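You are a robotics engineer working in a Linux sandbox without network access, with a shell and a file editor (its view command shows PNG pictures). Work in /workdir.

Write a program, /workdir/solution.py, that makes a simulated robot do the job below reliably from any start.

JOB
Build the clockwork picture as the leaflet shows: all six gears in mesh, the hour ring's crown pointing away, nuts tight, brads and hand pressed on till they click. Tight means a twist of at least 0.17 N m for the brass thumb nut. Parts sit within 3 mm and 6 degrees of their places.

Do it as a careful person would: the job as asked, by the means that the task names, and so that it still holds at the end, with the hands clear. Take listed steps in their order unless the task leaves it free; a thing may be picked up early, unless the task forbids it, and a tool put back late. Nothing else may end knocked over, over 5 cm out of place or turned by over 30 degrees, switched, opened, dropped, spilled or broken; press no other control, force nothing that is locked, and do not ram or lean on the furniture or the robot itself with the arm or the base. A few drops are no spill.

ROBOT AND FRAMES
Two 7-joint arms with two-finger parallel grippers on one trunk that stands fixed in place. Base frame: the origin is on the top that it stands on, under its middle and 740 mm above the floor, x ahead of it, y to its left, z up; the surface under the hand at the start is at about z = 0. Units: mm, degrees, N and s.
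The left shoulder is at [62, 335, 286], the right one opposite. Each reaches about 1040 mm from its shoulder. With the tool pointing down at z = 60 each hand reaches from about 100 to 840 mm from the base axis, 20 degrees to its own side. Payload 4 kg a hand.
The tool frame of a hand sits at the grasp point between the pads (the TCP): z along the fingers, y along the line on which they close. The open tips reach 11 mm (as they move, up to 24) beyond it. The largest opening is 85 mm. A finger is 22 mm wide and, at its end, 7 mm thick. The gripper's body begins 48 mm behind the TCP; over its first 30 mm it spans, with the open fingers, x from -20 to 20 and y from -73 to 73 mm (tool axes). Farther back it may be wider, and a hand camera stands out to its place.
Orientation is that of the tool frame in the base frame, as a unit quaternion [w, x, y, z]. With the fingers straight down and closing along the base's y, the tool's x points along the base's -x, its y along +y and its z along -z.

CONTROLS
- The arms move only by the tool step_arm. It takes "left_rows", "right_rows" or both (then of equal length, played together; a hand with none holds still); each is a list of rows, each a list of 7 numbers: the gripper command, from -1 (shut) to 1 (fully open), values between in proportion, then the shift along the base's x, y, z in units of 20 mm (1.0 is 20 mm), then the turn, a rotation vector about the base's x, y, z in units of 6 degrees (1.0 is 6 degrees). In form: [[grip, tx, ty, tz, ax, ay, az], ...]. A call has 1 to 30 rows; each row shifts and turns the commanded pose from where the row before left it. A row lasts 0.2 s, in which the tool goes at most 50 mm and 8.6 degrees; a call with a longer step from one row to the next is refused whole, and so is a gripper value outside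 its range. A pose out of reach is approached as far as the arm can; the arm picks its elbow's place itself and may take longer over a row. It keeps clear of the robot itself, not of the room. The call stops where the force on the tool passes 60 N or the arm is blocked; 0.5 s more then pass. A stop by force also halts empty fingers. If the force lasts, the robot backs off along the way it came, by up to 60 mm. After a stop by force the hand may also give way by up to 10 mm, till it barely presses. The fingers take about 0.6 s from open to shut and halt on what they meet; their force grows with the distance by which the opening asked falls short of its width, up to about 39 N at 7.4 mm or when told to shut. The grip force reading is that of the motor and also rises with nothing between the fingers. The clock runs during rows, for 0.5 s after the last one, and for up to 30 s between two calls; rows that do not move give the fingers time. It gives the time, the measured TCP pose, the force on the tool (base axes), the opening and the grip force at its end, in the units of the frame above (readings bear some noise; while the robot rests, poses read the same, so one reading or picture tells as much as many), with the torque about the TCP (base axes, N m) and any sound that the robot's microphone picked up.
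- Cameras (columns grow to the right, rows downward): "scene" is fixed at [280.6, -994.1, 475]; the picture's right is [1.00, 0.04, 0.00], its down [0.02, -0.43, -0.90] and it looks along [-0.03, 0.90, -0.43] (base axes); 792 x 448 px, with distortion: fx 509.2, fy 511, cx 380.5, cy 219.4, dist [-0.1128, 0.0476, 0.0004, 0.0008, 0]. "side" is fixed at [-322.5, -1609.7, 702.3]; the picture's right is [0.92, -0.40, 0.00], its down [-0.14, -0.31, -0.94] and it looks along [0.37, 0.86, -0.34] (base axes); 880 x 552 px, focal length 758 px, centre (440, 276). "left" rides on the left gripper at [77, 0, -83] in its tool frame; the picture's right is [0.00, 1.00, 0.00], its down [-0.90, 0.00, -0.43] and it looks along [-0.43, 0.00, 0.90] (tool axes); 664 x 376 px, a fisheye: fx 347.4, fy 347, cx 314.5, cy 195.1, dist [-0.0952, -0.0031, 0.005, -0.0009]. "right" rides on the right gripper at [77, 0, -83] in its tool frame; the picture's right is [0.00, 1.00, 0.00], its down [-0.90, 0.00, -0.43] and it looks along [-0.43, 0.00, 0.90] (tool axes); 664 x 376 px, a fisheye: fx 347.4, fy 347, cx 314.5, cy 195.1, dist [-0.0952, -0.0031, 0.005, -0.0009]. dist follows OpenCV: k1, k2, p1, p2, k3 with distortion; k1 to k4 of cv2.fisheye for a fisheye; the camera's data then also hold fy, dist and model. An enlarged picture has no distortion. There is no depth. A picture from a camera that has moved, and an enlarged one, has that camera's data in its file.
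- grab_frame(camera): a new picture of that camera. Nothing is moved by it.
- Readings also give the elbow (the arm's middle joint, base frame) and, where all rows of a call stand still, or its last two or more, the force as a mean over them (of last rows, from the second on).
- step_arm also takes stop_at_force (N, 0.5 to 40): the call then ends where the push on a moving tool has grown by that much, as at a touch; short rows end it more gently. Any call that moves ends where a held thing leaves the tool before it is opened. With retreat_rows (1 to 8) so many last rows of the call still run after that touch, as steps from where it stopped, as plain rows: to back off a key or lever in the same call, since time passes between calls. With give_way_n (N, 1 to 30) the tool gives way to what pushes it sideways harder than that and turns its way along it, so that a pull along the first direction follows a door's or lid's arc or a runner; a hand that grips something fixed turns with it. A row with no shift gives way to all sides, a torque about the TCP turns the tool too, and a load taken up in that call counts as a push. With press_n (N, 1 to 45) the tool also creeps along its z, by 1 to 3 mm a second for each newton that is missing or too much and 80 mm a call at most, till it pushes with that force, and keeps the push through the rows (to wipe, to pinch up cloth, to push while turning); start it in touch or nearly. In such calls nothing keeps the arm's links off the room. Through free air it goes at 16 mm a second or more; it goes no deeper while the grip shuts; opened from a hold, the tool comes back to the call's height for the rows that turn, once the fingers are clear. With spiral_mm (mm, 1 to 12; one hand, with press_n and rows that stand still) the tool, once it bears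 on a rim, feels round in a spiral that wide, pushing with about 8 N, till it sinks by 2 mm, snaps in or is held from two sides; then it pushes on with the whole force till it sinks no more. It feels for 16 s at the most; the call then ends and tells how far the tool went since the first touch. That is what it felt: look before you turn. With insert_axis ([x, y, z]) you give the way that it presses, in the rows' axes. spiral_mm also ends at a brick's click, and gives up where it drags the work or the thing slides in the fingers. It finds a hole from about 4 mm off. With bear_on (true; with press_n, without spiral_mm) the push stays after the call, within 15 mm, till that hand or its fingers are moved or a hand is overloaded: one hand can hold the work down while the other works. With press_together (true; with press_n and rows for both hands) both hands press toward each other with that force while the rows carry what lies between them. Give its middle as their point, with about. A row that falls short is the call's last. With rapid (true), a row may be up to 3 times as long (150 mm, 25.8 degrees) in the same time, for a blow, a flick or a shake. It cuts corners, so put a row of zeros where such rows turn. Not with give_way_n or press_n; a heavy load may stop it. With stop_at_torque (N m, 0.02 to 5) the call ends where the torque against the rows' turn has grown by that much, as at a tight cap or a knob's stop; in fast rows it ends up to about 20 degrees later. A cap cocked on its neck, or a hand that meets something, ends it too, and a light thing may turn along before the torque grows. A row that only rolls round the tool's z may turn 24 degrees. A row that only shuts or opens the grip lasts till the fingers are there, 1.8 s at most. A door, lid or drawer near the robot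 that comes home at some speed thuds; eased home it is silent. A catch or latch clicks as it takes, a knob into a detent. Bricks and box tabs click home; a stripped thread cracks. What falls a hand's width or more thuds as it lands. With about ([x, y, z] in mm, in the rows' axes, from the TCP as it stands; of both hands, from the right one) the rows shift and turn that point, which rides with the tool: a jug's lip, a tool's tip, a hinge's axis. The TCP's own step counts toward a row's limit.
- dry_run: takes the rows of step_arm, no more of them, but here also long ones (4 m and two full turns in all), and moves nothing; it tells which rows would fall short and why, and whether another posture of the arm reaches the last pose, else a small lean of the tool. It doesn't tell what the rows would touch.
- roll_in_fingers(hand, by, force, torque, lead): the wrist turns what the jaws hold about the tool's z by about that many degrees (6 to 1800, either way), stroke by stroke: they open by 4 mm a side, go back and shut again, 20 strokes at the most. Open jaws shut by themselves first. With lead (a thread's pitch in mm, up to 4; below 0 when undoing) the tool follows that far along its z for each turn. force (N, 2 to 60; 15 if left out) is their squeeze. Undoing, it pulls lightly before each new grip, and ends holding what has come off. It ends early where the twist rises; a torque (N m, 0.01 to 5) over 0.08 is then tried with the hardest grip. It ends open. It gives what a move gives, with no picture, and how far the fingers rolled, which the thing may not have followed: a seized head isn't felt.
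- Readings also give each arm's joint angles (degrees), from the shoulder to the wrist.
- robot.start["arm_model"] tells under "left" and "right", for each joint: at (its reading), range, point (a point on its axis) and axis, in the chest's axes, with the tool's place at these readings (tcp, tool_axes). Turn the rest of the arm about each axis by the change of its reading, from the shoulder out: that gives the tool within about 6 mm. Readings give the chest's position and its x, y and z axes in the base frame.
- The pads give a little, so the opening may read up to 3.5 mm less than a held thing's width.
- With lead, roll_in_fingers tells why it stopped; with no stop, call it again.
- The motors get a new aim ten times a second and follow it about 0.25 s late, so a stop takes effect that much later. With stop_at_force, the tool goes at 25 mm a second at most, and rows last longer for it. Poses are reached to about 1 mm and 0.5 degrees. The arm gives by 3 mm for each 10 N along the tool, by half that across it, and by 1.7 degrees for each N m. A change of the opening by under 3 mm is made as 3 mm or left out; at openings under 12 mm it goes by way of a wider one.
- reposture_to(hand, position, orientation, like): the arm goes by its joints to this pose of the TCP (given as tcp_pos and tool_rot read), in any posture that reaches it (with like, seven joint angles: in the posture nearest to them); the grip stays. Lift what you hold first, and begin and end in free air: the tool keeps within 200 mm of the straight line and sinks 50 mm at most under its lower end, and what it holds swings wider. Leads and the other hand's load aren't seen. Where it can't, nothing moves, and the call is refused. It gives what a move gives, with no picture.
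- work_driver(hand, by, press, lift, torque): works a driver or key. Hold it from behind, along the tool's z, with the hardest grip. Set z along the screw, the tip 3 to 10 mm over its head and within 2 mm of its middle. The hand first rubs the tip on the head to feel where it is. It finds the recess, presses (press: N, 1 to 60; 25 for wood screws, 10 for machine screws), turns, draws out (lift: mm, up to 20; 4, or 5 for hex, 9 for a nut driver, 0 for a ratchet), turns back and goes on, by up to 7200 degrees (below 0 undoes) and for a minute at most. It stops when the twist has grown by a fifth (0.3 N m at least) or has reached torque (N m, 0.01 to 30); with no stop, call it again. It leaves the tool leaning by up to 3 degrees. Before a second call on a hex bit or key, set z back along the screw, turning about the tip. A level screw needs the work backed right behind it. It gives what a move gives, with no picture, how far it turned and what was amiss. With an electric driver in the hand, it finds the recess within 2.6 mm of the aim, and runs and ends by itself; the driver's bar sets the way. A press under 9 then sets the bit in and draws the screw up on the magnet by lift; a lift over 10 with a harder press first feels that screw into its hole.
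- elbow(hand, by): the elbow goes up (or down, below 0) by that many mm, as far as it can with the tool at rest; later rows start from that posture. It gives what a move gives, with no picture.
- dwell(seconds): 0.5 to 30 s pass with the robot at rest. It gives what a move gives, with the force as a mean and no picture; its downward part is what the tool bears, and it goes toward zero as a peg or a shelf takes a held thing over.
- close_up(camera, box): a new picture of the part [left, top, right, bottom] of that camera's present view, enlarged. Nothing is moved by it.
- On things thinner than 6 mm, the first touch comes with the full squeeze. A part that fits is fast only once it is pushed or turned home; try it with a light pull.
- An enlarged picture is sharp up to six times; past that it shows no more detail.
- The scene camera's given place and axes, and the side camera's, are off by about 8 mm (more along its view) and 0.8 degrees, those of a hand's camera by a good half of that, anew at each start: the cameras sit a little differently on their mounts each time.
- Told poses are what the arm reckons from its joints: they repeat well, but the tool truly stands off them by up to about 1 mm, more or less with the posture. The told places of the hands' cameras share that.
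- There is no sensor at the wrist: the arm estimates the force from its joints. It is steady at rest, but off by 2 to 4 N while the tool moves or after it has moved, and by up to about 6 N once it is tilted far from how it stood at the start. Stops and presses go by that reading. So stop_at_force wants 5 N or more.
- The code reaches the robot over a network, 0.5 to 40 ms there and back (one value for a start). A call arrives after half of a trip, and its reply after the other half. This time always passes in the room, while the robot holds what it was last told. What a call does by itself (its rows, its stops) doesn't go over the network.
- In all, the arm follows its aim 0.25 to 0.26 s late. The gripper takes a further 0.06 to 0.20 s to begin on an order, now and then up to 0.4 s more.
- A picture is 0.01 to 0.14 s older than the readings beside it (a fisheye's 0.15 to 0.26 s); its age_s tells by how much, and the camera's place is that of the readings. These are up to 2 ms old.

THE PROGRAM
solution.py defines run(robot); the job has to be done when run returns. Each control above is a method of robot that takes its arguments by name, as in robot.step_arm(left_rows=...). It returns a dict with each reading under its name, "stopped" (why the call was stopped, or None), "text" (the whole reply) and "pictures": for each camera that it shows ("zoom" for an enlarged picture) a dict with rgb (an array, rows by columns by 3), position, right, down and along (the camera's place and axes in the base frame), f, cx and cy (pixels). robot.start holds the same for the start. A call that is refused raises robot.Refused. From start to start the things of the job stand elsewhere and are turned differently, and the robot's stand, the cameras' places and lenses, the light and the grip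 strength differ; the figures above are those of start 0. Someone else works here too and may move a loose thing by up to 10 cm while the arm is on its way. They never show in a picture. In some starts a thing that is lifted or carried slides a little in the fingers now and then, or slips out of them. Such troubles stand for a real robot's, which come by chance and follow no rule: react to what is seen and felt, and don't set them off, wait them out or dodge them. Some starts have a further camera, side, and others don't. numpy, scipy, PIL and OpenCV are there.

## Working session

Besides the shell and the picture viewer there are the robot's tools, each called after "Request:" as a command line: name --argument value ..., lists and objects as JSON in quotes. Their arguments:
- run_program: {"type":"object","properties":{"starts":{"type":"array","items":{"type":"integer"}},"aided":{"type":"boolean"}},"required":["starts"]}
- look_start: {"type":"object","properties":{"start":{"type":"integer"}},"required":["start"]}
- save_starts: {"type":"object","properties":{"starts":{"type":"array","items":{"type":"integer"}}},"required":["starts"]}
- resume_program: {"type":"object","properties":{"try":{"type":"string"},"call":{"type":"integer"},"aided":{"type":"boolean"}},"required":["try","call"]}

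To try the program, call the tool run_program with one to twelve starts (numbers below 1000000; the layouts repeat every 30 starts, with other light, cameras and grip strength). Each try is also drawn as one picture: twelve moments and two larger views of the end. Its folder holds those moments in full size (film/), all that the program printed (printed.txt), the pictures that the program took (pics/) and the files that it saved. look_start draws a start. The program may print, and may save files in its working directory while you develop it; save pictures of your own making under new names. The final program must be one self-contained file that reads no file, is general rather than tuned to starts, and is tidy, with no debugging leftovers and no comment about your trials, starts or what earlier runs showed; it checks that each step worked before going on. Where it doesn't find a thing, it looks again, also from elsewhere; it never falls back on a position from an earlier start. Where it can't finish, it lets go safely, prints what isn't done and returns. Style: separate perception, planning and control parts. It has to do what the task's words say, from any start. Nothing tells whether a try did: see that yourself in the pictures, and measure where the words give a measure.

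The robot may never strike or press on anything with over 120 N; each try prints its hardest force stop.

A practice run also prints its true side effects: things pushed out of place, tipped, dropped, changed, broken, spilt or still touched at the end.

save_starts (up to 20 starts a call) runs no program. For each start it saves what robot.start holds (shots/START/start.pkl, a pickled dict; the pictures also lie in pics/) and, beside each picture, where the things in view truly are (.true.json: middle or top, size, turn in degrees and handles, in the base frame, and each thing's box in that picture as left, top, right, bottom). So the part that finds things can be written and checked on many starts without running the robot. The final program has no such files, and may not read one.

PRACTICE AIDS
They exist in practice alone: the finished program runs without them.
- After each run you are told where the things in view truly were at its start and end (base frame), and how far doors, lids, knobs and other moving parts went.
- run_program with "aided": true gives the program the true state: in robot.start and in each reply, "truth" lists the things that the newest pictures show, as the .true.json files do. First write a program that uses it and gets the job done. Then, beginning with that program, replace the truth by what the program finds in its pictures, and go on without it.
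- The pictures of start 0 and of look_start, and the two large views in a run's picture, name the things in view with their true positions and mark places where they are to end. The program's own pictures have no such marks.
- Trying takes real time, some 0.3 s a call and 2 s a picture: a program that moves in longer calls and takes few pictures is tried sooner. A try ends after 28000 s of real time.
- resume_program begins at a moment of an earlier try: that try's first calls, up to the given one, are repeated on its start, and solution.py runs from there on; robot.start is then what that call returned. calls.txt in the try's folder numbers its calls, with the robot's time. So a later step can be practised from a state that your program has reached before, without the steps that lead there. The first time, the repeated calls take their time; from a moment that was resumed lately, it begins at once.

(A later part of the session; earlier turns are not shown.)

```bash
cd /workdir && cat src/h_job.py
```

```text
# ======================================================================== the job

SAFE_HEIGHT = 335.0
CARRY_HEIGHT = 92.0
ATTEMPTS = 10
BUMPS = 3  # after so many the hands stay up
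# Bearing, distance, height and twist of the poses from which an arm looks over the table.
OVERVIEWS = [(-35, 430, SAFE_HEIGHT, 0), (-30, 320, SAFE_HEIGHT, 140), (-55, 330, SAFE_HEIGHT, 120)]
SURVEYS = [(-62, 330, 250, 20), (-20, 290, 230, 0), (50, 290, 230, 0), (15, 430, SAFE_HEIGHT, 0),
           (15, 330, SAFE_HEIGHT, 140), (-30, 300, 250, 110)]
# Twist and height of the poses from which an arm looks at the rivets to calibrate its camera.
CALIBRATIONS = [(130, 200), (45, 115), (-45, 200), (-130, 115), (-90, 160), (0, 150), (90, 130)]
GLANCES = [(0, 220), (110, 160), (-110, 160)]  # the same for looking round a place where a part was lost


def overview_stops(arm, swing):
    return [(arm, arm.reach.aloft(outwards + swing, *rest)) for outwards, *rest in OVERVIEWS]


class Builder:
    def __init__(self, robot):
        self.arms = [Arm(robot, side) for side in ("left", "right")]
        self.reaches = [arm.reach for arm in self.arms]
        self.table = Table([reach.shoulder for reach in self.reaches])
        self.busy = None   # the arm that is out over the table
        self.held = None   # the part in its fingers
        self.grasp = None  # the tool's pose in that part's frame
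        self.ready = False  # whether the part can be fitted as it is held
        self.bumps = 0
        self.done = []

    # ---------------------------------------------------------------- getting about

    def travel(self, arm, goal):
        if self.busy not in (None, arm):
            self.park(self.busy)
        self.busy = arm
        if arm.cramped:
            self.straighten(arm)
        if arm.bumped:
            self.take_stock(arm)
        if self.bumps >= BUMPS and goal[2, 3] < SAFE_HEIGHT - 1:
            raise Setback("something unseen is in the way")
        self.rise(arm)
        excess = arm.twist - np.clip(arm.twist, -TWIST_LIMIT, TWIST_LIMIT)
        if abs(excess) > 4:
            arm.go([pose_of(arm.aim[:3, 3], turn(-UP * excess) @ arm.aim[:3, :3])])
        poses = route(arm.reach, self.table, arm.aim, goal, arm.span, self.held)
        if poses is None:
            raise Setback(f"the {arm.side} arm has no clear way")
        arm.go(poses, pace=25 if self.held else 45)

    def rise(self, arm, height=CARRY_HEIGHT):
        if arm.aim[2, 3] < height - 3:
            arm.go([lifted(arm.aim, height - arm.aim[2, 3])], pace=20)

    def straighten(self, arm):
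        """Brings the arm, high above everything, into the posture that the plans count on."""
        with contextlib.suppress(Setback):
            self.rise(arm, SAFE_HEIGHT + 25)
        self.rise(arm, SAFE_HEIGHT - 80)
        for outwards in (5, 35, -25):
            with contextlib.suppress(Setback):
                return arm.reposture(arm.reach.aloft(outwards, 330, SAFE_HEIGHT + 25))
        raise Setback(f"the {arm.side} arm cannot change its posture")

    def take_stock(self, arm):
        """After a bump the arm goes up and looks anew where the leaflet stands."""
        arm.bumped, self.bumps = False, self.bumps + 1
        self.rise(arm, SAFE_HEIGHT - 50)
        stops = [stop for swing in (0, -25) for stop in overview_stops(arm, swing)]
        self.place_leaflet([arm.look() for _ in itertools.chain([arm], self.tour(stops))])

    def park(self, arm):
        twist = np.clip(arm.twist * arm.reach.sign, -90, 90)
        self.travel(arm, arm.reach.aloft(50, 330, SAFE_HEIGHT, twist))
        self.busy = None

    def get_ready(self):
        for arm in self.arms:
            self.straighten(arm)
        for arm in self.arms:
            self.park(arm)

    def tour(self, stops):
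        """Takes each arm to its pose, leaving out those that it cannot get to."""
        for arm, pose in stops:
            try:
                self.travel(arm, pose)
            except Setback:
                trace("  skipped", sys.exc_info()[1])
                continue
            yield arm

    # ---------------------------------------------------------------- finding things

    def find_everything(self):
        overviews = self.find_board()
        for arm in self.arms[::-1]:
            self.calibrate(arm)
            self.place_leaflet([view.at(view.told @ own.mount) for own, view in overviews])
            for _ in self.tour((arm, arm.reach.aloft(*stance)) for stance in SURVEYS):
                self.scan(arm)
        trace("found", len(self.table.parts), six(self.table.leaflet))

    def find_board(self):
        """Looks from high up till the board and the leaflet are found; returns the views and their arms."""
        overviews = []
        for swing in (0, 25, -25):
            stops = [stop for arm in self.arms for stop in overview_stops(arm, swing)]
            overviews += [(arm, arm.look()) for arm in self.tour(stops)]
            board, leaflet = (find([view for _, view in overviews]) for find in (rough_board, find_leaflet))
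            if board is not None and leaflet is not None:
                self.table.board, self.table.leaflet = board, leaflet
                return overviews
        raise Setback("the board and the leaflet are not both to be seen")

    def place_leaflet(self, views):
        leaflet = find_leaflet(views)
        if leaflet is not None:
            self.table.leaflet = leaflet

    def calibrate(self, arm):
        board, sightings = self.table.board, []
        for _ in self.tour((arm, arm.reach.above(board[:3, 3], *stance)) for stance in CALIBRATIONS):
            view = arm.look_at(apply(board, RIVETS * 1.15))
            points, pixels = find_rivets(view, board, rough=True)
            if len(points) >= 7:
                sightings.append((view, points, pixels))
            if len(sightings) >= 4:
                mount, found, error = calibrate(sightings, board)
                trace("mount", six(mount), six(found), error, [len(s[1]) for s in sightings])
                if error < 0.25:
                    arm.mount, self.table.board = mount, found
                    return
                sightings.remove(min(sightings, key=lambda sighting: len(sighting[1])))
        raise Setback(f"the {arm.side} camera cannot make out the board's rivets")

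    def scan(self, arm, lost=None):
        """Looks for parts that are not yet known; one of the lost kind may lie any way up, and anywhere."""
        view = arm.look()
        chart = Chart(view.without(self.table.bodies()))
        if chart.table is None:
            return
        for middle, radius in chart.blobs():
            if self.table.room(np.array([[*middle[:2], 0, 0]]), self.table.posts(battens=False)) > 3:
                with contextlib.suppress(Setback):
                    found = identify(arm.look_at(drum_points(middle, radius + 12, 0, 20)), middle, radius, lost)
                    trace("    blob", middle[:2], radius, found and found[0].name, found and six(found[1]))
                    if found:
                        self.table.add(Part(*found))
            if lost and self.table.complete(lost):
                return
        if lost:
            covered = covered_spots(view.without(post_bodies(self.table.posts())), self.table.board)
            coloured = Chart(view.without(self.table.decoys(lost))).spots(lost.colour, chart.table)
            for point in covered[:2] + coloured[:4]:
                with contextlib.suppress(Setback):
                    if self.pick_out(arm, lost, self.table.footings(view.eye, point, 0.7 * lost.height), chart.table):
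                        return

    def pick_out(self, arm, shape, points, table_colour):
        """Looks for a part that lies at one of these points among other things; returns whether it is there."""
        if not points:
            return False
        reach = 8 + 0.7 * shape.radius
        view = arm.look_at(np.vstack([drum_points(one, shape.radius + reach, one[2], one[2] + 20) for one in points]))
        keep("pick", view, shape.name, points)
        fit = locate(view.without(self.table.decoys(shape)), shape, points, reach, True, table_colour)
        if fit:
            trace("    picked", six(fit.pose))
            self.table.add(Part(shape, fit.pose))
        return bool(fit)

    def search(self, shape, near=None):
        """Looks for a loose part of this kind, first round the given point and then everywhere."""
        stops = [(arm, arm.reach.aloft(*stance)) for arm in self.arms for stance in SURVEYS]
        if near is not None:
            arm = self.busy
            stops = [(arm, arm.reach.above(near, twist * arm.reach.sign, height)) for twist, height in GLANCES] + stops
        self.rise(self.busy)
        for arm in self.arms:
            arm.set_jaws(FULL_OPENING)
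        known = len(self.table.loose(shape))
        for arm in self.tour(stops):
            self.scan(arm, shape)
            if len(self.table.loose(shape)) > known:
                return

    def find_again(self, part):
        self.table.parts.remove(part)
        self.search(part.shape, part.middle * [1, 1, 0])

    def sight_board(self, arm):
        board = fit_board(arm.look_at(apply(self.table.board, RIVETS * 1.1)), self.table.board)
        if board is None:
            raise Setback("the board does not show")
        trace("  board", six(board))
        self.table.move_board(upright([*board[:2, 3], BOARD_TOP], yaw_of(board)))
        return board

    def look_at_part(self, arm, shape, pose, margin):
        return arm.look_at(apply(pose, drum_points((0, 0), shape.radius + margin, 0, shape.height)))

    def sight_held(self, arm, slack):
        """Measures how the part sits in the fingers."""
        shape, guess = self.held.shape, arm.pose @ inverse(self.grasp)
        view = self.look_at_part(arm, shape, guess, 8)
        fit = measure_held(view, shape, guess, arm.pose @ pose_of(pinch_of(shape, self.grasp)), slack)
        trace("  held", six(inverse(arm.pose) @ guess)[:3], (np.array(difference(guess, fit.pose)) @ arm.pose[:3, :3]).ravel(), fit.quality, fit.extent)
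        keep("held", view, shape.name, guess, arm.pose, fit.pose)
        if not fit.good:
            raise Setback(f"the {shape.name} does not show in the fingers")
        self.grasp = inverse(fit.pose) @ arm.pose

    def sight_seat(self, arm, place, yaw):
        """The pose of the part on this pin, seen from elsewhere too unless it sits right; None if there is none."""
        seat, pose = upright(self.table.spot(place.point, place.seat)[:3, 3], yaw), None
        others = self.tour((arm, arm.reach.above(seat[:3, 3], twist, 125)) for twist in (0, 80, -80))
        for _ in itertools.chain([arm], others):
            view = self.look_at_part(arm, place.shape, seat, 14)
            fit = measure_on_pin(view, place.shape, seat, place.mouth - place.seat)
            trace("  seat", six(inverse(seat) @ fit.pose), fit.quality, fit.extent)
            keep("seat", view, place.shape.name, seat, arm.pose, fit.pose)
            if fit.quality > (0.72 if place.fast else 0.6) and fit.extent > 0.45:
                if pose is not None or sits_right(self.table, place, fit.pose):
                    return fit.pose
                pose = fit.pose
        return pose

    # ---------------------------------------------------------------- taking and leaving

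    def sight_lying(self, arm, part, pose):
        """Measures the part under the hand; returns the tool's pose, made to follow it."""
        shape, before = part.shape, part.pose
        view = self.look_at_part(arm, shape, before, 14)
        fit = measure_resting(view, shape, before, 12, 25 if aslant(before) else 180)
        trace("  lies", shape.name, arm.side, six(fit.pose), fit.quality, fit.extent, arm.reach.stance(pose))
        keep("lies", view, shape.name, before, arm.pose, fit.pose)
        if not fit.good:
            self.find_again(part)
            raise Setback(f"the {shape.name} was not where it had been")
        axis = 2 if aslant(before) else 0
        spin = wrap(bearing(fit.pose[:, axis]) - bearing(before[:, axis])) if axis or shape.period == 360 else 0
        middle, part.pose = part.middle, fit.pose
        if apart(middle, part.middle) > 6 or abs(spin) > 8 or abs(lean_of(before) - lean_of(fit.pose)) > 8:
            part.refused.clear()
            raise Setback(f"the {shape.name} has moved")
        return moved(spun(pose, middle, spin), part.middle - middle)

    def take(self, arm, part, grasp):
        name, pose, width = part.shape.name, part.pose @ grasp, part.width(grasp)
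        room = self.table.hand_room(pose, width + PLAY, self.table.posts(but=part))
        opening = width + PLAY + np.clip(2 * (room - 4), 0, 7)
        part.refused.append(pose)
        self.rise(arm)
        arm.set_jaws(opening)
        self.travel(arm, lifted(pose, HOVER))
        pose = self.sight_lying(arm, part, pose)
        arm.go([lifted(pose, 30)], pace=20)
        if arm.feel(pose, 3.0) > 2.5:
            raise Setback(f"the fingers met something on their way down to the {name}")
        arm.grip(0)
        trace("  opening", arm.opening, arm.pose[:3, 3] - pose[:3, 3])
        if max(arm.opening - width, part.least_width(grasp) - arm.opening) > max(3, 0.14 * width):
            arm.grip(opening)
            raise Setback(f"the fingers missed the {name}")
        self.held, self.grasp = part, inverse(part.pose) @ arm.pose
        part.refused.clear()
        if self.ready and lean_of(pose) > 175 and lean_of(part.pose) < 5:
            self.sight_held(arm, (2, 1, 0.3, 0.3, 0.5, 3))

    def holds(self, arm):
        return arm.opening > 0.72 * self.held.width(self.grasp)

    def check_hold(self, arm):
        if not self.holds(arm):
            raise Setback(f"the {self.held.shape.name} slipped out of the fingers")

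    def let_go(self, arm):
        part, self.held = self.held, None
        part.refused.clear()
        pose = arm.pose @ inverse(self.grasp)
        arm.grip(part.width(self.grasp) + PLAY)
        part.pose = pose

    def put_down(self, arm, place=None):
        """Sets the held part on a free spot; one that had fallen over is turned towards upright and looked at anew."""
        part, fallen = self.held, self.held.fallen
        attitudes = [righting(part, self.grasp)[1]] + [part.pose[:3, :3]] * fallen
        spots = (plan_resting(self.reaches, arm.reach, self.table, part, self.grasp, one, place) for one in attitudes)
        spot = next((spot for spot in spots if spot is not None), None)
        if spot is None:
            raise Setback("there is no free spot on the table")
        pose = spot @ self.grasp
        part.refused.append(pose)
        trace("  resting", apply(spot, part.shape.waist), lean_of(spot), arm.reach.stance(pose))
        self.travel(arm, lifted(pose, CARRY_HEIGHT - pose[2, 3]))
        arm.go([lifted(pose, 15)], pace=20)
        arm.feel(moved(pose, -2 * UP), 1.2)
        self.check_hold(arm)
        self.let_go(arm)
        part.pose = spot
        if fallen:
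            self.find_again(part)

    def choose(self, place):
        """A part to take up and the plan for it: one to fit, else one to set down better, else one in its way."""
        parts = self.table.loose(place.shape)
        beside = [other for other in self.table.parts if other.place is None and other.shape is not place.shape
                  and any(apart(other.middle, part.middle) < other.shape.radius + 40 for part in parts)]
        fitting = functools.partial(plan_fitting, place=place)
        for planner, candidates in ((fitting, parts), (plan_fetching, parts), (plan_fetching, beside)):
            plans = [(plan, part) for part in candidates if (plan := planner(self.reaches, self.table, part))]
            if plans:
                (_, reach, grasp), part = max(plans, key=lambda one: one[0][0])
                return self.arms[self.reaches.index(reach)], part, grasp, planner is fitting
            if planner is plan_fetching and any(part.refused for part in parts):
                break
        for part in parts:
            part.refused.clear()
        self.find_again(parts[0])
        raise Setback(f"the {place.shape.name} is out of reach")

    def fetch(self, place):
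        """Gets a part for this place into the fingers, first righting it or setting it within better reach."""
        for _ in range(6):
            if not self.table.loose(place.shape):
                self.search(place.shape)
            if not self.table.loose(place.shape):
                raise Setback(f"no {place.shape.name} is to be seen")
            arm, part, grasp, self.ready = self.choose(place)
            self.take(arm, part, grasp)
            if self.ready:
                return
            self.put_down(arm, place if part.shape is place.shape else None)
        raise Setback(f"the {place.shape.name} cannot be brought to its place")

    # ---------------------------------------------------------------- fitting

    def line_up(self, arm, place):
        """Brings the held part over its place; returns the pose in which it will be home."""
        ending = leavings(arm.reach, self.table, self.held, self.grasp, endings(self.table, place))[0][1]
        self.travel(arm, at_height(ending @ self.grasp, CARRY_HEIGHT))
        self.check_hold(arm)
        on_board = inverse(self.table.board) @ ending
        board = self.sight_board(arm)
        self.sight_held(arm, (2, 0.5, 1.0, 0.4, 1.5, 3))
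        return board @ on_board

    def lower(self, arm, seat, clearance):
        """Lowers the held part from this far above its seat till it touches; returns how far short it stays."""
        arm.go([moved(seat @ self.grasp, UP * clearance)], pace=15)
        short = arm.feel(moved(seat @ self.grasp, -UP), 1.2) - 1
        self.check_hold(arm)
        return short

    def slip_on(self, arm, place):
        """Puts the held part onto its pin, as far as it goes without force; returns the pose of its seat."""
        seat = self.line_up(arm, place)
        short = self.lower(arm, seat, place.mouth + 4 - place.seat)
        on_teeth = place.shape in GEARS and abs(short - GEAR_THICKNESS) < 2
        if short > place.rest and not on_teeth:
            arm.press(10, rows=2, spiral_mm=3)
            self.check_hold(arm)
            short = arm.pose[2, 3] - (seat @ self.grasp)[2, 3]
            trace("  spiral", short, (arm.pose - seat @ self.grasp)[:2, 3], arm.reading["stopped"])
        for share in (0.2, -0.2, 0.45) if place.shape in GEARS else ():
            if abs(short - GEAR_THICKNESS) < 2.5:
                short = self.lower(arm, seat @ upright(np.zeros(3), share * place.shape.period), GEAR_THICKNESS + 3)
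        trace("  short", short)
        if short > place.rest:
            raise Setback(f"the {place.shape.name} stopped {short:.1f} mm short of its seat")
        return seat

    def stand_over(self, arm, part, height, opening):
        """The upright pose at this height over a mounted part; the hand is brought above it if it is not there."""
        position = apply(part.pose, UP * height)
        if apart(arm.aim[:3, 3], position) < 4 and lean_of(arm.aim) > 175:
            return pose_of(position, tool_axes(bearing(arm.aim[:, 1]) - 90))
        grasp = pose_of(UP * height, DOWN)
        turns = [upright(part.pose[:3, 3], yaw) for yaw in ROUND_TURNS]
        pose = leavings(arm.reach, self.table, part, grasp, turns)[0][1] @ grasp
        arm.set_jaws(opening)
        self.travel(arm, at_height(pose, CARRY_HEIGHT))
        return pose

    def press_home(self, arm, part):
        """Presses on the part with the shut fingertips; returns whether it clicked."""
        self.rise(arm)
        top = self.stand_over(arm, part, part.shape.height + tip_reach(0), 0)
        arm.set_jaws(0)
        arm.go([moved(top, UP * 12)], pace=10)
        arm.clicked = False
        arm.feel(moved(top, -6 * UP), 1.0)
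        for force in (25, 35, 45):
            arm.press(force)
            trace("  press", force, arm.pose[:3, 3] - top[:3, 3], arm.reading[arm.side + "_wrist_force"])
            if arm.clicked:
                break
        self.rise(arm)
        arm.grip(FULL_OPENING)
        return arm.clicked

    def tighten(self, arm, nut):
        """Runs the nut down and tightens it; returns whether it then bears the twist."""
        for _ in range(6):
            pose = self.stand_over(arm, nut, NUT.grip_height + tip_reach(NUT.grip_width), NUT.grip_width + PLAY)
            if arm.feel(pose, 3.0) > 2.5:
                raise Setback("the fingers met something on their way down to the nut")
            short = max(nut.pose[2, 3] - nut.place.seat, 0)
            rolled, twist = arm.roll(min(360 * short / THREAD_PITCH + 180, 900), NUT_TORQUE)
            nut.pose = moved(nut.pose, -UP * min(rolled / 360 * THREAD_PITCH, short))
            if twist or short == 0:
                arm.roll(60, NUT_TORQUE)
                if arm.roll(45, NUT_PROOF)[1] > NUT_TIGHT:
                    return True
        return False

    def mount(self, place):
        """Brings a part onto its pin and lets go of it."""
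        if self.held is None:
            self.fetch(place)
        arm, part = self.busy, self.held
        arm.clicked = False
        self.slip_on(arm, place)
        self.let_go(arm)
        part.place, part.fixed = place, arm.clicked and place.shape in (BRAD, HAND)
        return part

    def fit(self, place):
        """One step of the leaflet, taken up where a setback may have left it."""
        part = self.table.occupant(place) or self.mount(place)
        arm, name = self.busy, place.shape.name
        if place.fast and not part.fixed:
            part.fixed = self.tighten(arm, part) if place.shape is NUT else self.press_home(arm, part)
        self.rise(arm)
        self.sight_board(arm)
        pose = self.sight_seat(arm, place, yaw_of(part.pose))
        if pose is None and not part.fixed:
            self.find_again(part)
            raise Setback(f"the {name} does not show in its place")
        part.pose = part.pose if pose is None else pose
        if pose is not None and not sits_right(self.table, place, pose):
            part.place = place if place.fast else None
            raise Setback(f"the {name} does not sit right")
        if place.fast and not part.fixed:
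            raise Setback(f"the {name} is not fast")

    def recover(self, place, attempt):
        """Looks for a part that has slipped out, or sets one down that will not go on, to take it anew."""
        arm, part = self.busy, self.held
        if part is None:
            return
        if self.holds(arm):
            if attempt % 2 or not self.ready:
                self.put_down(arm, place if part.shape is place.shape else None)
            return
        self.held, part.pose = None, arm.pose @ inverse(self.grasp)
        self.rise(arm)
        arm.grip(FULL_OPENING)
        over_pin = self.ready and apart(part.middle, self.table.spot(place.point, 0)[:3, 3]) < 15
        pose = self.sight_seat(arm, place, yaw_of(part.pose)) if over_pin else None
        if pose is None:
            self.find_again(part)
        else:
            part.pose, part.place = pose, place

    def take_step(self, place, attempt):
        if attempt:
            self.recover(place, attempt - 1)
        self.fit(place)

    def build(self):
        for place in STEPS[len(self.done):]:
            checkpoint(self, f"step {len(self.done)} {place.shape.name}")
            persist(functools.partial(self.take_step, place), ATTEMPTS, f"fit the {place.shape.name}")
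            self.done.append(place)

    def withdraw(self, attempt):
        """Sets down what is held, on a free spot or else where the hand is, and takes the hand away from the work."""
        arm = self.busy
        if self.held and not attempt:
            self.put_down(arm)
        elif self.held:
            arm.feel(at_height(arm.aim, tip_reach(arm.opening)), 3.0)
            self.let_go(arm)
        if arm:
            self.park(arm)


def persist(action, attempts, aim):
    """Tries the action, which is told the number of the attempt, till it gets through without a setback."""
    for attempt in range(attempts):
        try:
            return action(attempt)
        except Setback as why:
            print("Setback:", why)
            checkpoint(BUILDER[0], "setback")
    raise Setback(f"could not {aim}")


@contextlib.contextmanager
def reporting():
    try:
        yield
    except Setback as why:
        print("Giving up:", why)


def run(robot):
    builder = Builder(robot)
    with reporting():
        persist(lambda _: builder.get_ready(), 3, "get the arms ready")
        persist(lambda _: builder.find_everything(), 3, "survey the table")
        builder.build()
    with reporting():
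        persist(builder.withdraw, 3, "take the hands clear")
    missing = [place.shape.name for place in STEPS if place not in builder.done]
    print("Not done: " + ", ".join(missing) if missing else "The clockwork picture is built.")
```

```bash
cd /workdir && cat src/g_control.py src/e_reach.py
```

```text
# ======================================================================== control

ROW_SHIFT, ROW_TURN, CALL_ROWS = 20.0, 6.0, 30
FULL_OPENING = 85.0


class Setback(Exception):
    """Something did not go as planned, and may be tried anew."""


class Arm:
    """Moves one arm and takes pictures with its camera."""

    def __init__(self, robot, side):
        self.robot, self.side = robot, side
        self.reach = Reach(robot.start, side)
        self.reading = robot.start
        self.aim, self.rests = self.pose, 1
        self.jaws = 1.0
        self.clicked = False  # whether a click was heard since this was last cleared
        self.cramped = False  # whether its posture has kept it from following
        self.bumped = False   # whether it has run into something
        self.mount = np.eye(4)
        self.lens = self.look()
        self.seat = inverse(self.pose) @ self.lens.told

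    @property
    def pose(self):
        w, x, y, z = self.reading[self.side + "_tool_rot"]
        return pose_of(self.reading[self.side + "_tcp_pos"], Rotation.from_quat([x, y, z, w]).as_matrix())

    @property
    def opening(self):
        return self.reading[self.side + "_opening"]

    @property
    def span(self):
        """The widest that the jaws stand during the next move."""
        return max(self.opening, (self.jaws + 1) * FULL_OPENING / 2)

    @property
    def twist(self):
        """The twist of its stance, counted on past half a turn as the last joint has gone."""
        joint = -self.reach.sign * self.reading[self.side + "_joint angles"][6]
        return joint + wrap(self.reach.stance(self.aim)[3] - joint)

    def call(self, control, **arguments):
        try:
            return getattr(self.robot, control)(**arguments)
        except self.robot.Refused as why:
            self.aim = self.pose
            raise Setback(f"{control} was refused: {why}") from why

    def note(self, reading, as_aimed=False):
        """Keeps the commanded pose in step with the readings, averaging out their scatter; returns what went wrong."""
        self.reading = reading
        self.clicked |= any(sound in str(reading.get("heard")) for sound in ("snap", "click"))
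        self.bumped |= "passed its limit" in str(reading["stopped"])
        miss = gap(self.aim, self.pose)
        trace("    MISS", miss, reading["text"][:700]) if as_aimed and miss > 25 else None
        self.rests = min(self.rests + 1, 6) if as_aimed and miss < 3 else 1
        shift, spin = difference(self.aim, self.pose)
        self.aim = pose_of(self.aim[:3, 3] + shift / self.rests, turn(spin / self.rests) @ self.aim[:3, :3])
        if as_aimed and miss > 25:
            self.cramped = True
            return "it fell short"
        return reading["stopped"]

    def play(self, steps, **options):
        """Sends steps of shift and turn; returns why they were stopped, if they were."""
        for first in range(0, len(steps), CALL_ROWS):
            rows = []
            for shift, spin in steps[first:first + CALL_ROWS]:
                rows.append([self.jaws, *(shift / ROW_SHIFT).tolist(), *(spin / ROW_TURN).tolist()])
                self.aim = pose_of(self.aim[:3, 3] + shift, turn(spin) @ self.aim[:3, :3])
            reading = self.call("step_arm", **{self.side + "_rows": rows}, **options)
            stopped = self.note(reading, not reading["stopped"] and "press_n" not in options)
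            if stopped:
                return stopped
        return None

    def follow(self, poses, pace=40.0, **options):
        """Goes through these poses, at most pace mm to a row."""
        steps, here = [], self.aim
        for pose in poses:
            shift, spin = difference(here, pose)
            count = 1 + int(max(np.linalg.norm(shift) / pace, np.linalg.norm(spin) / 8))
            steps, here = steps + [(shift / count, spin / count)] * count, pose
        return self.play(merged(steps, pace) + still(2), **options)

    def go(self, poses, pace=40.0):
        """Follows poses in free air and checks that it got there; a small miss is made good."""
        stopped = self.follow(poses, pace)
        if not stopped and 3 <= gap(poses[-1], self.pose) < 25:
            stopped = self.follow(poses[-1:], pace)
        if stopped or gap(poses[-1], self.pose) >= 3:
            raise Setback(f"the {self.side} arm did not get there: {stopped or 'out of reach'}")

    def feel(self, goal, pace, force=8.0):
        """Goes slowly towards the goal till it touches something; returns how far above the goal it ends."""
        self.follow([goal], pace, stop_at_force=force)
        trace("    feel", self.pose[:3, 3] - goal[:3, 3], self.reading[self.side + "_wrist_force"], str(self.reading["stopped"])[:70])
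        return self.pose[2, 3] - goal[2, 3]

    def press(self, force, rows=5, **options):
        return self.play(still(rows), press_n=force, **options)

    def set_jaws(self, opening):
        self.jaws = float(np.clip(2 * opening / FULL_OPENING - 1, -1, 1))

    def grip(self, opening):
        self.set_jaws(opening)
        self.play(still(1))

    def roll(self, angle, torque):
        """Screws down what lies between the fingers; returns how far they rolled and the twist that stopped them."""
        reading = self.call("roll_in_fingers", hand=self.side, by=float(angle), lead=THREAD_PITCH, torque=torque)
        stopped = self.note(reading)
        self.set_jaws(self.opening)
        trace("    roll", angle, torque, self.pose[:3, 3], self.reading.get("fingers rolled"), self.reading.get("strokes"), stopped, self.reach.stance(self.pose))
        utmost = re.search(r"at about ([\d.]+) N m", stopped or "")
        if stopped and not utmost and "twist" not in stopped:
            raise Setback(f"the {self.side} hand could not turn the nut: {stopped}")
        return reading["fingers rolled"], float(utmost[1]) if utmost else torque if stopped else 0.0

    def reposture(self, pose):
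        x, y, z, w = Rotation.from_matrix(pose[:3, :3]).as_quat().tolist()
        self.note(self.call("reposture_to", hand=self.side, position=pose[:3, 3].tolist(), orientation=[w, x, y, z],
                            like=self.reach.joints(pose)))
        self.cramped = False

    def view(self, reading, name):
        fingers = [apply(self.pose, body) for body in finger_bodies(self.opening)]
        return View(reading["pictures"][name], self.mount).without(fingers)

    def look(self):
        return self.view(self.call("grab_frame", camera=self.side), self.side)

    def look_at(self, points):
        """An enlarged picture of as much of these points as is in view."""
        pixels = self.lens.at(self.pose @ self.seat @ self.mount).project(points)
        size = np.array(self.lens.rgb.shape[1::-1])
        low, high = (np.clip(corner, 0, size) for corner in (pixels.min(axis=0) - 6, pixels.max(axis=0) + 6))
        if min(high - low) < 16:
            raise Setback(f"the {self.side} camera does not face what it should see")
        half = np.maximum((high - low) / 2, 40)
        middle = np.clip((high + low) / 2, half, size - half)
        box = np.round([*(middle - half), *(middle + half)]).astype(int).tolist()
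        return self.view(self.call("close_up", camera=self.side, box=box), "zoom")


def still(count):
    return [(np.zeros(3), np.zeros(3))] * count


def merged(steps, pace):
    """Joins neighbouring steps as long as they fit into one row."""
    joined = steps[:1]
    for shift, spin in steps[1:]:
        both = (joined[-1][0] + shift, turn_vector(turn(spin) @ turn(joined[-1][1])))
        if np.linalg.norm(both[0]) <= pace and np.linalg.norm(both[1]) <= 8:
            joined[-1] = both
        else:
            joined.append((shift, spin))
    return joined

# ======================================================================== planning

UPPER_ARM, FOREARM = 421.0, 314.0
WRIST = 310.0                # from the TCP back to the wrist's centre
STRETCH = (247.0, 712.0)     # how near to and how far from its shoulder the wrist gets
TWIST_LIMIT = 152.0          # how far the last joint may turn from its middle
BEND = (10.0, 110.0)         # how little and how much the wrist may bend
SWING = (-115.0, 135.0)      # how far the arm may swing towards the trunk and outwards
BEHIND = 130.0               # how far behind its shoulder the wrist may get on the trunk's side
DOWN = np.diag([-1.0, 1.0, -1.0])


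def tool_axes(yaw, tilt=0.0):
    """Fingers down, the camera looking towards yaw, the wrist leaning by tilt to the camera's side."""
    return turn(UP * yaw) @ DOWN @ turn([0, -tilt, 0])


class Reach:
    """One arm with its elbow up. A stance is the wrist's bearing, distance and height, the twist and the tilt."""

    def __init__(self, start, side):
        points = start["arm_model"][side]["point"]
        self.shoulder = np.array(start["chest position"]) + [points[0][0], points[0][1], points[1][2]]
        self.sign = 1.0 if side == "left" else -1.0

    def stance(self, pose):
        wrist = apply(pose, [0, 0, -WRIST]) - self.shoulder
        yaw = bearing(pose[:, 1]) - 90
        tilt = np.degrees(np.arctan2(pose[:3, 2] @ heading(yaw), -pose[2, 2]))
        return np.array([bearing(wrist), np.hypot(*wrist[:2]), wrist[2], wrap(yaw - bearing(wrist) - 180), tilt])

    def pose(self, stance):
        angle, distance, height, twist, tilt = stance
        axes = tool_axes(angle + 180 + twist, tilt)
        return pose_of(self.shoulder + heading(angle) * distance + UP * height + axes[:, 2] * WRIST, axes)

    def aloft(self, outwards, distance, height, twist=0.0):
        """An upright pose, its bearing and twist counted towards the arm's own side."""
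        return self.pose([self.sign * outwards, distance, height + WRIST - self.shoulder[2], self.sign * twist, 0])

    def above(self, point, twist, height):
        """An upright pose at this height from which the camera looks at the point."""
        yaw = bearing(point - self.shoulder) + 180 + self.sign * twist
        position = point + heading(yaw) * (55 - 0.25 * height) + UP * (height - point[2])
        stance = self.stance(pose_of(position, tool_axes(yaw)))
        stance[1] = np.clip(stance[1], 255, np.sqrt((STRETCH[1] - 10) ** 2 - stance[2] ** 2))
        stance[3] = np.clip(stance[3], 5 - TWIST_LIMIT, TWIST_LIMIT - 5)
        return self.pose(stance)

    def margin(self, pose):
        """How far the pose lies within reach, and the wrist from its stops; a degree counts as a mm."""
        angle, distance, height, _, _ = self.stance(pose)
        stretch = np.hypot(distance, height)
        droop = (np.arccos(np.clip((stretch ** 2 + FOREARM ** 2 - UPPER_ARM ** 2) / (2 * stretch * FOREARM), -1, 1))
                 - np.arctan2(height, distance))
        forearm = heading(angle) * np.cos(droop) - UP * np.sin(droop)
        hinge = np.cross(forearm, pose[:3, 2])
        bend = np.degrees(np.arccos(np.clip(forearm @ pose[:3, 2], -1, 1)))
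        roll = bearing([hinge @ heading(angle + 90), hinge @ np.cross(forearm, heading(angle + 90))])
        twist = bearing([-hinge @ pose[:3, 1], hinge @ pose[:3, 0]])
        return min(stretch - STRETCH[0], STRETCH[1] - stretch, distance - 170, TWIST_LIMIT - abs(twist),
                   135 - abs(roll), 3 * (bend - BEND[0]), 3 * (BEND[1] - bend),
                   self.sign * angle - SWING[0], SWING[1] - self.sign * angle,
                   BEHIND + distance * heading(min(self.sign * angle, 0))[0])

    def joints(self, pose):
        """Roughly the joint angles of this pose."""
        angle, _, _, twist, _ = self.stance(pose)
        return [-self.sign * angle, 15.0, 0.0, 95.0, 0.0, 70.0, -self.sign * twist]

    def sweep(self, start, goal):
        """Poses that swing round the shoulder from start to goal."""
        first, last = self.stance(start), self.stance(goal)
        count = 1 + int(max(np.abs(last - first) * [0.5, 0.04, 0.04, 0.2, 0.3]))
        return [self.pose(first + (last - first) * k / count) for k in range(1, count)] + [goal]
```

```bash
cd /workdir && cat src/f_plan.py
```

```text
@dataclass(eq=False)
class Part:
    shape: Shape
    pose: np.ndarray
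    place: Place = None
    fixed: bool = False                          # whether it has clicked home or borne the twist
    refused: list = field(default_factory=list)  # tool poses in which taking or leaving it failed

    @property
    def middle(self):
        return apply(self.pose, self.shape.waist)

    @property
    def floor(self):
        """The height of its lowest point."""
        return max(self.middle[2] - self.shape.depth(self.pose[:3, :3]), 0)

    @property
    def raised(self):
        return self.floor > BATTEN_TOP / 2

    @property
    def fallen(self):
        """Whether it lies too far over to be taken as if it stood."""
        return lean_of(self.pose) > 55 if self.shape in GEARS + [RING] else overturned(self.pose)

    def askew(self, grasp):
        """Whether the pads meet it on its edges, so that it may turn between them."""
        return self.fallen and 0.1 < abs(grasp[2, 1]) < 0.95

    def width(self, grasp):
        """How wide it is between the fingers: at its grip or, if it has fallen over, at its waist or over all."""
        if self.shape is RING:
            return BAND_WIDTH if abs(apply(grasp, UP * tip_reach(BAND_WIDTH))[1]) > 10 else RING.grip_width
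        if not self.fallen:
            return self.shape.grip_width
        return np.ptp(self.shape.hull @ grasp[:3, 1]) if abs(grasp[2, 1]) > 0.1 else 2 * self.shape.drums[0][0]

    def least_width(self, grasp):
        return min(self.width(grasp), self.shape.height) if self.askew(grasp) else self.width(grasp)

    def posts(self):
        x, y, radius, top = np.array(self.shape.posts, float).T
        middles, (cos, sin) = apply(self.pose, np.c_[x, y, top / 2]), np.abs(heading(lean_of(self.pose))[:2])
        return np.c_[middles[:, :2], np.hypot(radius, sin * top / 2), middles[:, 2] + cos * top / 2 + sin * radius]


@functools.lru_cache
def hand_balls(opening):
    """Balls (x, y, z, radius) in the tool frame that cover a hand, its camera and its wrist."""
    tip, gap = tip_reach(opening), opening / 2
    balls = [(0, 0, -85, 40), (0, 0, -130, 42), (87, 0, -92, 22), (55, 0, -110, 18), (-58, 0, -97, 22),
             (55, 20, -157, 32), (55, -20, -157, 32)] + [(0, 0, -z, 50) for z in range(180, 331, 50)]
    for side in (-1, 1):
        points = [box_points(np.linspace(-11, 11, 7), side * (gap + np.array([0, 3.5, 7])), (tip,)),
                  box_points((-8, 0, 8), side * (gap + np.array([11, 15])), (tip - 5,)),
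                  box_points((-11, 11), side * (gap + np.array([0, 7])), (tip - 12, tip - 25))]
        balls += [(*point, 0) for point in np.vstack(points)]
        balls += [(0, side * (gap + 16), tip - 52, 19), (0, side * 52, -65, 24)]
    return np.array(balls, float)


def post_bodies(posts):
    return [drum_points((x, y), radius + 2, 0, min(top, 300)) for x, y, radius, top in posts]


# A plate juts out over the foot of the robot's mast. What lies under it is reached on a slant.
PLATE_FRONT, PLATE_SIDE, PLATE_BOTTOM, PLATE_TOP = 71.0, 28.0, 62.0, 102.0
PLATE = box_points((-PLATE_FRONT, PLATE_FRONT), (-PLATE_SIDE, PLATE_SIDE), (PLATE_BOTTOM, PLATE_TOP))
SLANT = 0.4


def lifted(pose, lift):
    """The tool's pose so much higher, and backed out from under the plate if it is near it."""
    x, y, z = apply(pose, UP * tip_reach(0))
    under = x < PLATE_FRONT + 45 and abs(y) < PLATE_SIDE + 45 and z < PLATE_TOP
    return moved(pose, np.array([SLANT * under, 0, 1]) * lift)


class Table:
    """What is known to stand on the table."""

    def __init__(self, shoulders):
        self.board = self.leaflet = None
        self.parts, self.battens = [], []
        self.frame = [(*shoulder[:2], 54.0, 350.0) for shoulder in shoulders]
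        self.frame += [(0, 0, 48.0, PLATE_TOP), (0, 0, 30.0, 900.0)]

    def spot(self, point, height):
        """The pose on the board at this point of it and this height above the table."""
        return self.board @ upright([*point, height - BOARD_TOP])

    def loose(self, shape):
        return [part for part in self.parts if part.shape is shape and part.place is None]

    def complete(self, shape):
        return sum(part.shape is shape for part in self.parts) >= KIT[shape]

    def add(self, part):
        """A part of a kind that is complete has been moved: the nearest one known is taken to be it."""
        same = sorted(self.loose(part.shape), key=lambda other: apart(other.middle, part.middle))
        if same and (self.complete(part.shape) or apart(same[0].middle, part.middle) < 10):
            self.parts.remove(same[0])
        if not self.complete(part.shape):
            self.parts.append(part)
        if part.shape is RING and part.raised and not self.battens:
            self.battens = [(x, y, 7.0, BATTEN_TOP) for x, y, _ in apply(part.pose, BATTENS)]

    def occupant(self, place):
        return next((part for part in self.parts if part.place is place), None)

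    def move_board(self, board):
        for part in self.parts:
            if part.place is not None:
                part.pose = board @ inverse(self.board) @ part.pose
        self.board = board

    def posts(self, but=None, battens=True):
        """Upright cylinders (x, y, radius, top) that cover what stands on the table and on the board."""
        rows = self.frame + self.battens * battens
        if self.board is not None:
            rows += [(*self.spot(pin, 0)[:2, 3], 3.0, 41.0) for pin in PINS]
            rows += [(*self.spot(stud, 0)[:2, 3], 3.5, 50.0) for stud in STUDS]
        return np.vstack([rows] + [part.posts() for part in self.parts if part is not but])

    def bodies(self):
        """The corners of convex bodies that cover all of it but the battens, on which the ring may lie."""
        xs, ys = np.outer(BOARD_HALF + 13, (-1, 1))
        board = apply(self.board, box_points(xs, ys, (-BOARD_TOP, 0)))
        return post_bodies(self.posts(battens=False)) + [PLATE, board, easel_corners(self.leaflet)]

    def decoys(self, shape):
        """Bodies that cover what might be taken for a part of this kind; of a mounted gear that is its hub."""
        posts = [part.posts()[-1:] if part.place and part.shape in GEARS else part.posts()
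                 for part in self.parts if part.shape.colour == shape.colour]
        return post_bodies(np.vstack([self.frame] + posts)) + [PLATE, easel_corners(self.leaflet)]

    def footings(self, eye, point, lift):
        """Where a thing may lie whose middle, lift above its footing, is seen from the eye in line with this point."""
        found, broad = [], [post for post in self.posts() if post[2] > 8.1 and BOARD_TOP < post[3] < 55]
        for height in sorted({0, BOARD_TOP, *(round(top) for *_, top in broad)}):
            spot = eye + (point - eye) * (eye[2] - height - lift) / (eye[2] - point[2]) - UP * lift
            on_board = (np.abs(apply(inverse(self.board), spot)[:2]) < BOARD_HALF).all()
            tops = [round(top) for x, y, radius, top in broad if apart(spot, (x, y)) < radius]
            if height in tops + [BOARD_TOP * on_board]:
                found.append(spot)
        return found

    def room(self, balls, posts):
        """The smallest sideways gap between these balls and anything that reaches up to them."""
        low = balls[:, 2] - balls[:, 3]
        gaps = np.linalg.norm(balls[:, None, :2] - posts[:, :2], axis=2) - posts[:, 2] - balls[:, 3:]
        room = np.min(gaps, where=low[:, None] < posts[:, 3] + 0.5, initial=999.0)
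        x, y, z, radius = balls.T
        front = PLATE_FRONT - SLANT * np.maximum(PLATE_BOTTOM - z - radius, 0)
        gaps = np.hypot(np.maximum(np.abs(x) - front, 0), np.maximum(np.abs(y) - PLATE_SIDE, 0)) - radius
        room = np.min(gaps, where=low < PLATE_TOP + 0.5, initial=room)
        if self.board is not None:
            over = np.abs(apply(inverse(self.board), balls[:, :3])[:, :2])
            for *half, top in BOARD_BLOCKS:
                room = np.min((over - half).max(axis=1) - radius, where=low < top + 0.5, initial=room)
        if self.leaflet is not None:
            x, y, z = apply(inverse(self.leaflet), balls[:, :3]).T
            cos, sin = heading(LEAFLET_LEAN)[:2]
            gaps = np.max([z * sin - x * cos, np.abs(y) - LEAFLET_WIDTH / 2, z - LEAFLET_LENGTH * cos,
                           x - EASEL_DEPTH], axis=0)
            room = min(room, (gaps - radius - np.clip(z / 6 - 4, -2, 10)).min())
        return room

    def hand_room(self, pose, opening, posts):
        balls = hand_balls(round(opening))
        return self.room(np.c_[apply(pose, balls[:, :3]), balls[:, 3]], posts)


def route(reach, table, start, goal, opening, load=None):
    """Poses that lead from start to goal within reach and clear of everything; None if there are none."""
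    posts = table.posts(but=load) + [0, 0, 0, 12]
    rooms = [table.hand_room(pose, opening, posts) for pose in (start, goal)]
    wanted, margin = min(12.0, min(rooms) - 1), min(-6.0, reach.margin(start) - 1)

    def clear(a, b):
        return all(reach.margin(pose) > margin and table.hand_room(pose, opening, posts) >= wanted
                   for pose in reach.sweep(a, b))

    def exits(pose):
        found = []
        level = pose_of(pose[:3, 3], tool_axes(bearing(pose[:, 1]) - 90))
        for base, height, distance, swing in itertools.product([pose] + [level] * (lean_of(pose) < 170), (0, 220, 340),
                                                               (999, 420, 280), (0, -15, 15)):
            stance = reach.stance(at_height(base, max(height, pose[2, 3])))
            via = reach.pose([stance[0] + swing, min(stance[1], distance), *stance[2:]])
            if clear(pose, via):
                found.append((np.linalg.norm(via[:3, 3] - pose[:3, 3]), via))
        return found

    if rooms[1] < 0 or reach.margin(goal) < -6:
        return None
    if clear(start, goal):
        return reach.sweep(start, goal)
    detours = sorted(itertools.product(exits(start), exits(goal)), key=lambda two: two[0][0] + two[1][0])
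    for (_, out), (_, into) in detours:
        if clear(out, into):
            return reach.sweep(start, out) + reach.sweep(out, into) + reach.sweep(into, goal)
    return None


HOVER = 75.0
PLAY = 8.0  # how much wider than a part the fingers open to let go of it, and at least to take it
SLACK = 2.0  # the room that the fingers should have
ROUND_TURNS = range(0, 360, 15)
TILTS = (0, 12, -12, 20, -20, 28, -28, 2, -2, 35, -35, 42, -42)  # a slight tilt stands for a grip with the pads' end
LEAVING_TILTS = range(42, -67, -3)
ON_ITS_SIDE = 60.0  # with less unrest than this a part rights itself
LUG_HOLDS = [(heading(yaw) * (LUG + 4.5), yaw, 7.0) for yaw in (0, 180)]  # these keep the ring under the camera
BAND_HOLDS = [(heading(angle + half) * BAND, angle + flip, depth) for angle in range(40, 141, 20)
              for half, flip, depth in itertools.product((0, 180), (90, -90), (5.0, 1.2))]


def hub_grasps(shape, tilt):
    """Tool poses in a part's frame that hold it by its middle, with the pads' lower corner when tilted."""
    slope, found = np.sin(np.radians(abs(tilt))), []
    edge = min(3.5, 1.4 / slope) if tilt else 11  # from that corner to the part's axis
    height = shape.grip_height + edge * slope - min(3 * slope, 0.9)
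    reach = np.array([np.sign(tilt) * (11 - edge), 0, tip_reach(shape.grip_width)])
    for yaw in range(0, 360, 10):
        over_pointer = shape is HAND and abs(wrap(yaw, 180)) > 20
        if tilt or not over_pointer:
            axes = tool_axes(yaw, tilt)
            found.append(pose_of(UP * (height + 1.5 * over_pointer) - axes @ reach, axes))
    return found


def ring_grasps(ring, tilt, holds):
    """Tool poses in the ring's frame for these holds (point, yaw, depth), no deeper than the table allows."""
    found = []
    for point, yaw, deepest in holds:
        axes, middle = tool_axes(yaw, tilt), point + UP * RING.height / 2
        across, _, along = np.abs(ring.pose[2, :3] @ axes)
        free = apply(ring.pose, middle)[2] - (1.5 if ring.raised else RING.grip_height)
        depth = min(deepest, (free - 11 * across) / along)
        if depth + 4.5 * np.sin(np.radians(tilt)) > 0.4:
            found.append(pose_of(middle + axes[:, 2] * (depth - tip_reach(RING.grip_width)), axes))
    return found


def waist_grasps(part, tilt):
    """Tool poses in an overturned part's frame that hold it about its waist, clear of its footing."""
    cos, sin = heading(abs(tilt))[:2]
    free = part.middle[2] - part.floor - (1.5 if part.raised else 0.7)
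    edge = np.clip((free - cos) / sin, 4, 12) if abs(tilt) > 5 else 3.5 if tilt else 11  # from the pads' lower corner
    reach = np.array([np.sign(tilt) * (11 - edge), 0, -min((free - edge * sin) / cos, 5)])
    if part.shape is HAND and not aslant(part.pose):
        yaws = [yaw_of(part.pose) + yaw for yaw in ROUND_TURNS if abs(wrap(yaw, 180)) <= 30]
    elif aslant(part.pose):
        yaws = bearing(part.pose[:, 2]) + np.arange(0, 360, 22.5 if abs(lean_of(part.pose) - 90) < 15 else 180)
    else:
        yaws = ROUND_TURNS
    found = [inverse(part.pose) @ pose_of(part.middle, tool_axes(yaw, tilt)) for yaw in yaws]
    found = [grasp @ pose_of(-reach - UP * tip_reach(part.width(grasp))) for grasp in found]
    return [grasp for grasp in found if part.shape is not HAND or not (part.askew(grasp) or on_pointer(grasp))]


def on_pointer(grasp):
    """Whether a finger would come down on the clock hand's pointer."""
    x, y, z = apply(inverse(grasp), HAND.hull).T
    return ((np.abs(x) < 11.5) & (np.abs(np.abs(y) - 17) < 6) & (z < tip_reach(HAND.grip_width) - 1)).any()


def grasps(part, tilt, to_fit):
    if part.shape is RING:
        return ring_grasps(part, tilt, LUG_HOLDS if to_fit else LUG_HOLDS + BAND_HOLDS)
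    return waist_grasps(part, tilt) if part.fallen else hub_grasps(part.shape, tilt)


def unrest(shape, rotation):
    """How far from upright a part stays when it is set down like this."""
    lean, tall = lean_of(rotation), shape.depth(rotation) > 15
    if lean < (74 if tall else 25):
        return lean * (0.1 if tall else 0.6)
    return ON_ITS_SIDE + (max(84 - lean, 2.5 * (lean - 84)) if abs(lean - 87) < 11 and not tall else 40)


def righting(part, grasp):
    """The unrest and the rotation in which the part is best set down from this grasp."""
    if not part.fallen:
        return 0, np.eye(3)
    if part.askew(grasp):
        return 3 * ON_ITS_SIDE, part.pose[:3, :3]
    options = [(tool_axes(0, tilt) @ grasp[:3, :3].T, 0.05 * abs(tilt) + max(-42 - tilt, 0)) for tilt in LEAVING_TILTS]
    rated = [(unrest(part.shape, rotation) + strain, rotation) for rotation, strain in options]
    return min(rated, key=lambda one: one[0])


def pinch_of(shape, grasp):
    """The point between the pads about which a held part may swing, in the tool's frame."""
    point = [np.sign(grasp[0, 3]) * LUG, 0, RING.height / 2] if shape is RING else UP * (shape.grip_height + 4)
    return apply(inverse(grasp), point)


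def merit(reach, table, pose, opening, posts):
    """How comfortably the arm works at this pose: up to 30, below 0 if it is tight, below -SLACK if it cannot."""
    margin = min(reach.margin(pose), reach.margin(lifted(pose, HOVER)))
    room = min(table.hand_room(lifted(pose, lift), opening, posts) for lift in (0, 12)) if margin > 0 else -1
    return min(room, 16) + min(margin / 2, 14) if room > SLACK else room - SLACK


def takings(reach, table, part, tilt, to_fit=False):
    """The grasps that this arm can take the part with and their merits, the best first."""
    posts, found = table.posts(but=part), []
    for grasp in grasps(part, tilt, to_fit):
        pose = part.pose @ grasp
        if abs(pose[2, 1]) < 0.2 and not any(gap(pose, other) < 22 for other in part.refused):
            found.append((merit(reach, table, pose, part.width(grasp) + PLAY, posts), grasp))
    found = [one for one in found if one[0] > (0 if to_fit else -SLACK)]
    return sorted(found, key=lambda one: (part.askew(one[1]), -one[0]))


def leavings(reach, table, part, grasp, poses):
    """The poses in which the part may end and their merits with this grasp, the best first."""
    posts, opening = table.posts(but=part), part.width(grasp) + PLAY
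    rated = [(merit(reach, table, pose @ grasp, opening, posts), pose) for pose in poses]
    return sorted(rated, key=lambda one: (-round(one[0]), abs(reach.stance(one[1] @ grasp)[3])))


def endings(table, place):
    """The poses in which a part sits rightly in its place; a gear's teeth face the gaps of the one before."""
    shape, seat = place.shape, table.spot(place.point, place.seat)
    if shape in (RING, HAND):
        return [seat]
    if shape not in GEARS[1:]:
        return [seat @ upright(np.zeros(3), yaw) for yaw in ROUND_TURNS]
    before = table.occupant(STEPS[STEPS.index(place) - 1])
    towards = bearing(seat[:3, 3] - before.pose[:3, 3])
    tooth = towards + 180 + (0.5 - (yaw_of(before.pose) - towards) / before.shape.period) * shape.period
    return [upright(seat[:3, 3], yaw) for yaw in np.arange(0, 359, shape.period) + tooth]


def sits_right(table, place, pose):
    offset = inverse(table.spot(place.point, place.seat)) @ pose
    askew = abs(yaw_of(offset)) if place.shape.period == 360 else 0
    high = offset[2, 3] > (1.5 if place.shape is NUT else 2.6)
    return np.hypot(*offset[:2, 3]) < 2.5 and not high and lean_of(offset) < 4 and askew < 5


def plan_fitting(reaches, table, part, place):
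    """The merit, arm and grasp that bring the part to its place in one go; None if there is none."""
    best = None
    tilts = TILTS[:7] if part.shape is RING else (0,) if lean_of(part.pose) < 12 else ()
    for reach, tilt in itertools.product(reaches, tilts):
        bonus = -0.3 * abs(tilt) - apart(part.middle, reach.shoulder) / 150
        for taking, grasp in takings(reach, table, part, tilt, to_fit=True):
            if best and taking + bonus <= best[0]:
                break
            leaving = leavings(reach, table, part, grasp, endings(table, place))[0][0]
            if leaving > 0 and (best is None or min(taking, leaving) + bonus > best[0]):
                best = (min(taking, leaving) + bonus, reach, grasp)
    return best


def plan_fetching(reaches, table, part):
    """The merit, arm and grasp that take the part from where it lies, and right it most; None if there is none."""
    options = []
    for reach, tilt in itertools.product(reaches, TILTS):
        strain = 0.4 * abs(tilt) + 3 * (tilt != 0) + apart(part.middle, reach.shoulder) / 300
        options += [(taking - strain - righting(part, grasp)[0], reach, grasp)
                    for taking, grasp in takings(reach, table, part, tilt)[:4]]
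    return max(options, key=lambda option: option[0], default=None)


def prospect(reaches, table, part, pose, place):
    """How well the work would go on with the part set down in this pose."""
    lying, stands = part.pose, unrest(part.shape, pose[:3, :3]) < ON_ITS_SIDE
    part.pose = upright([*pose[:2, 3], 0], yaw_of(pose)) if stands else pose
    plan = plan_fitting(reaches, table, part, place) if stands else plan_fetching(reaches, table, part)
    part.pose = lying
    return max(plan[0] + (0 if stands else 28), 0) if plan else 0


def plan_resting(reaches, reach, table, part, grasp, attitude, place):
    """A free pose on the table for the held part, from which it can be brought to its place if there is such a pose."""
    posts = table.posts(but=part)
    spots = [table.spot(point[:2], 0)[:3, 3] for point in box_points(range(-210, 151, 30), range(-420, 421, 30), (0,))]
    clearance = max(part.shape.radius, part.fallen * part.width(grasp)) + 22
    spots = [spot for spot in spots if table.room(np.array([[*spot, clearance]]), posts) > 0
             and all(apart(spot, other[:3, 3]) > 90 for other in part.refused)]
    spots.sort(key=lambda spot: apart(spot, part.middle) + apart(spot, table.board[:3, 3]))
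    best = (-1, None)
    for spot in spots:
        poses = [part.shape.lying(spot, turn(UP * yaw) @ attitude) for yaw in ROUND_TURNS]
        for leaving, pose in leavings(reach, table, part, grasp, poses)[:6 if overturned(attitude) else 1]:
            if leaving > max(best[0], 0):
                ahead = prospect(reaches, table, part, pose, place) if place else leaving
                best = max(best, (min(leaving, ahead), pose), key=lambda one: one[0])
        if best[0] > 17:
            break
    return best[1]
```

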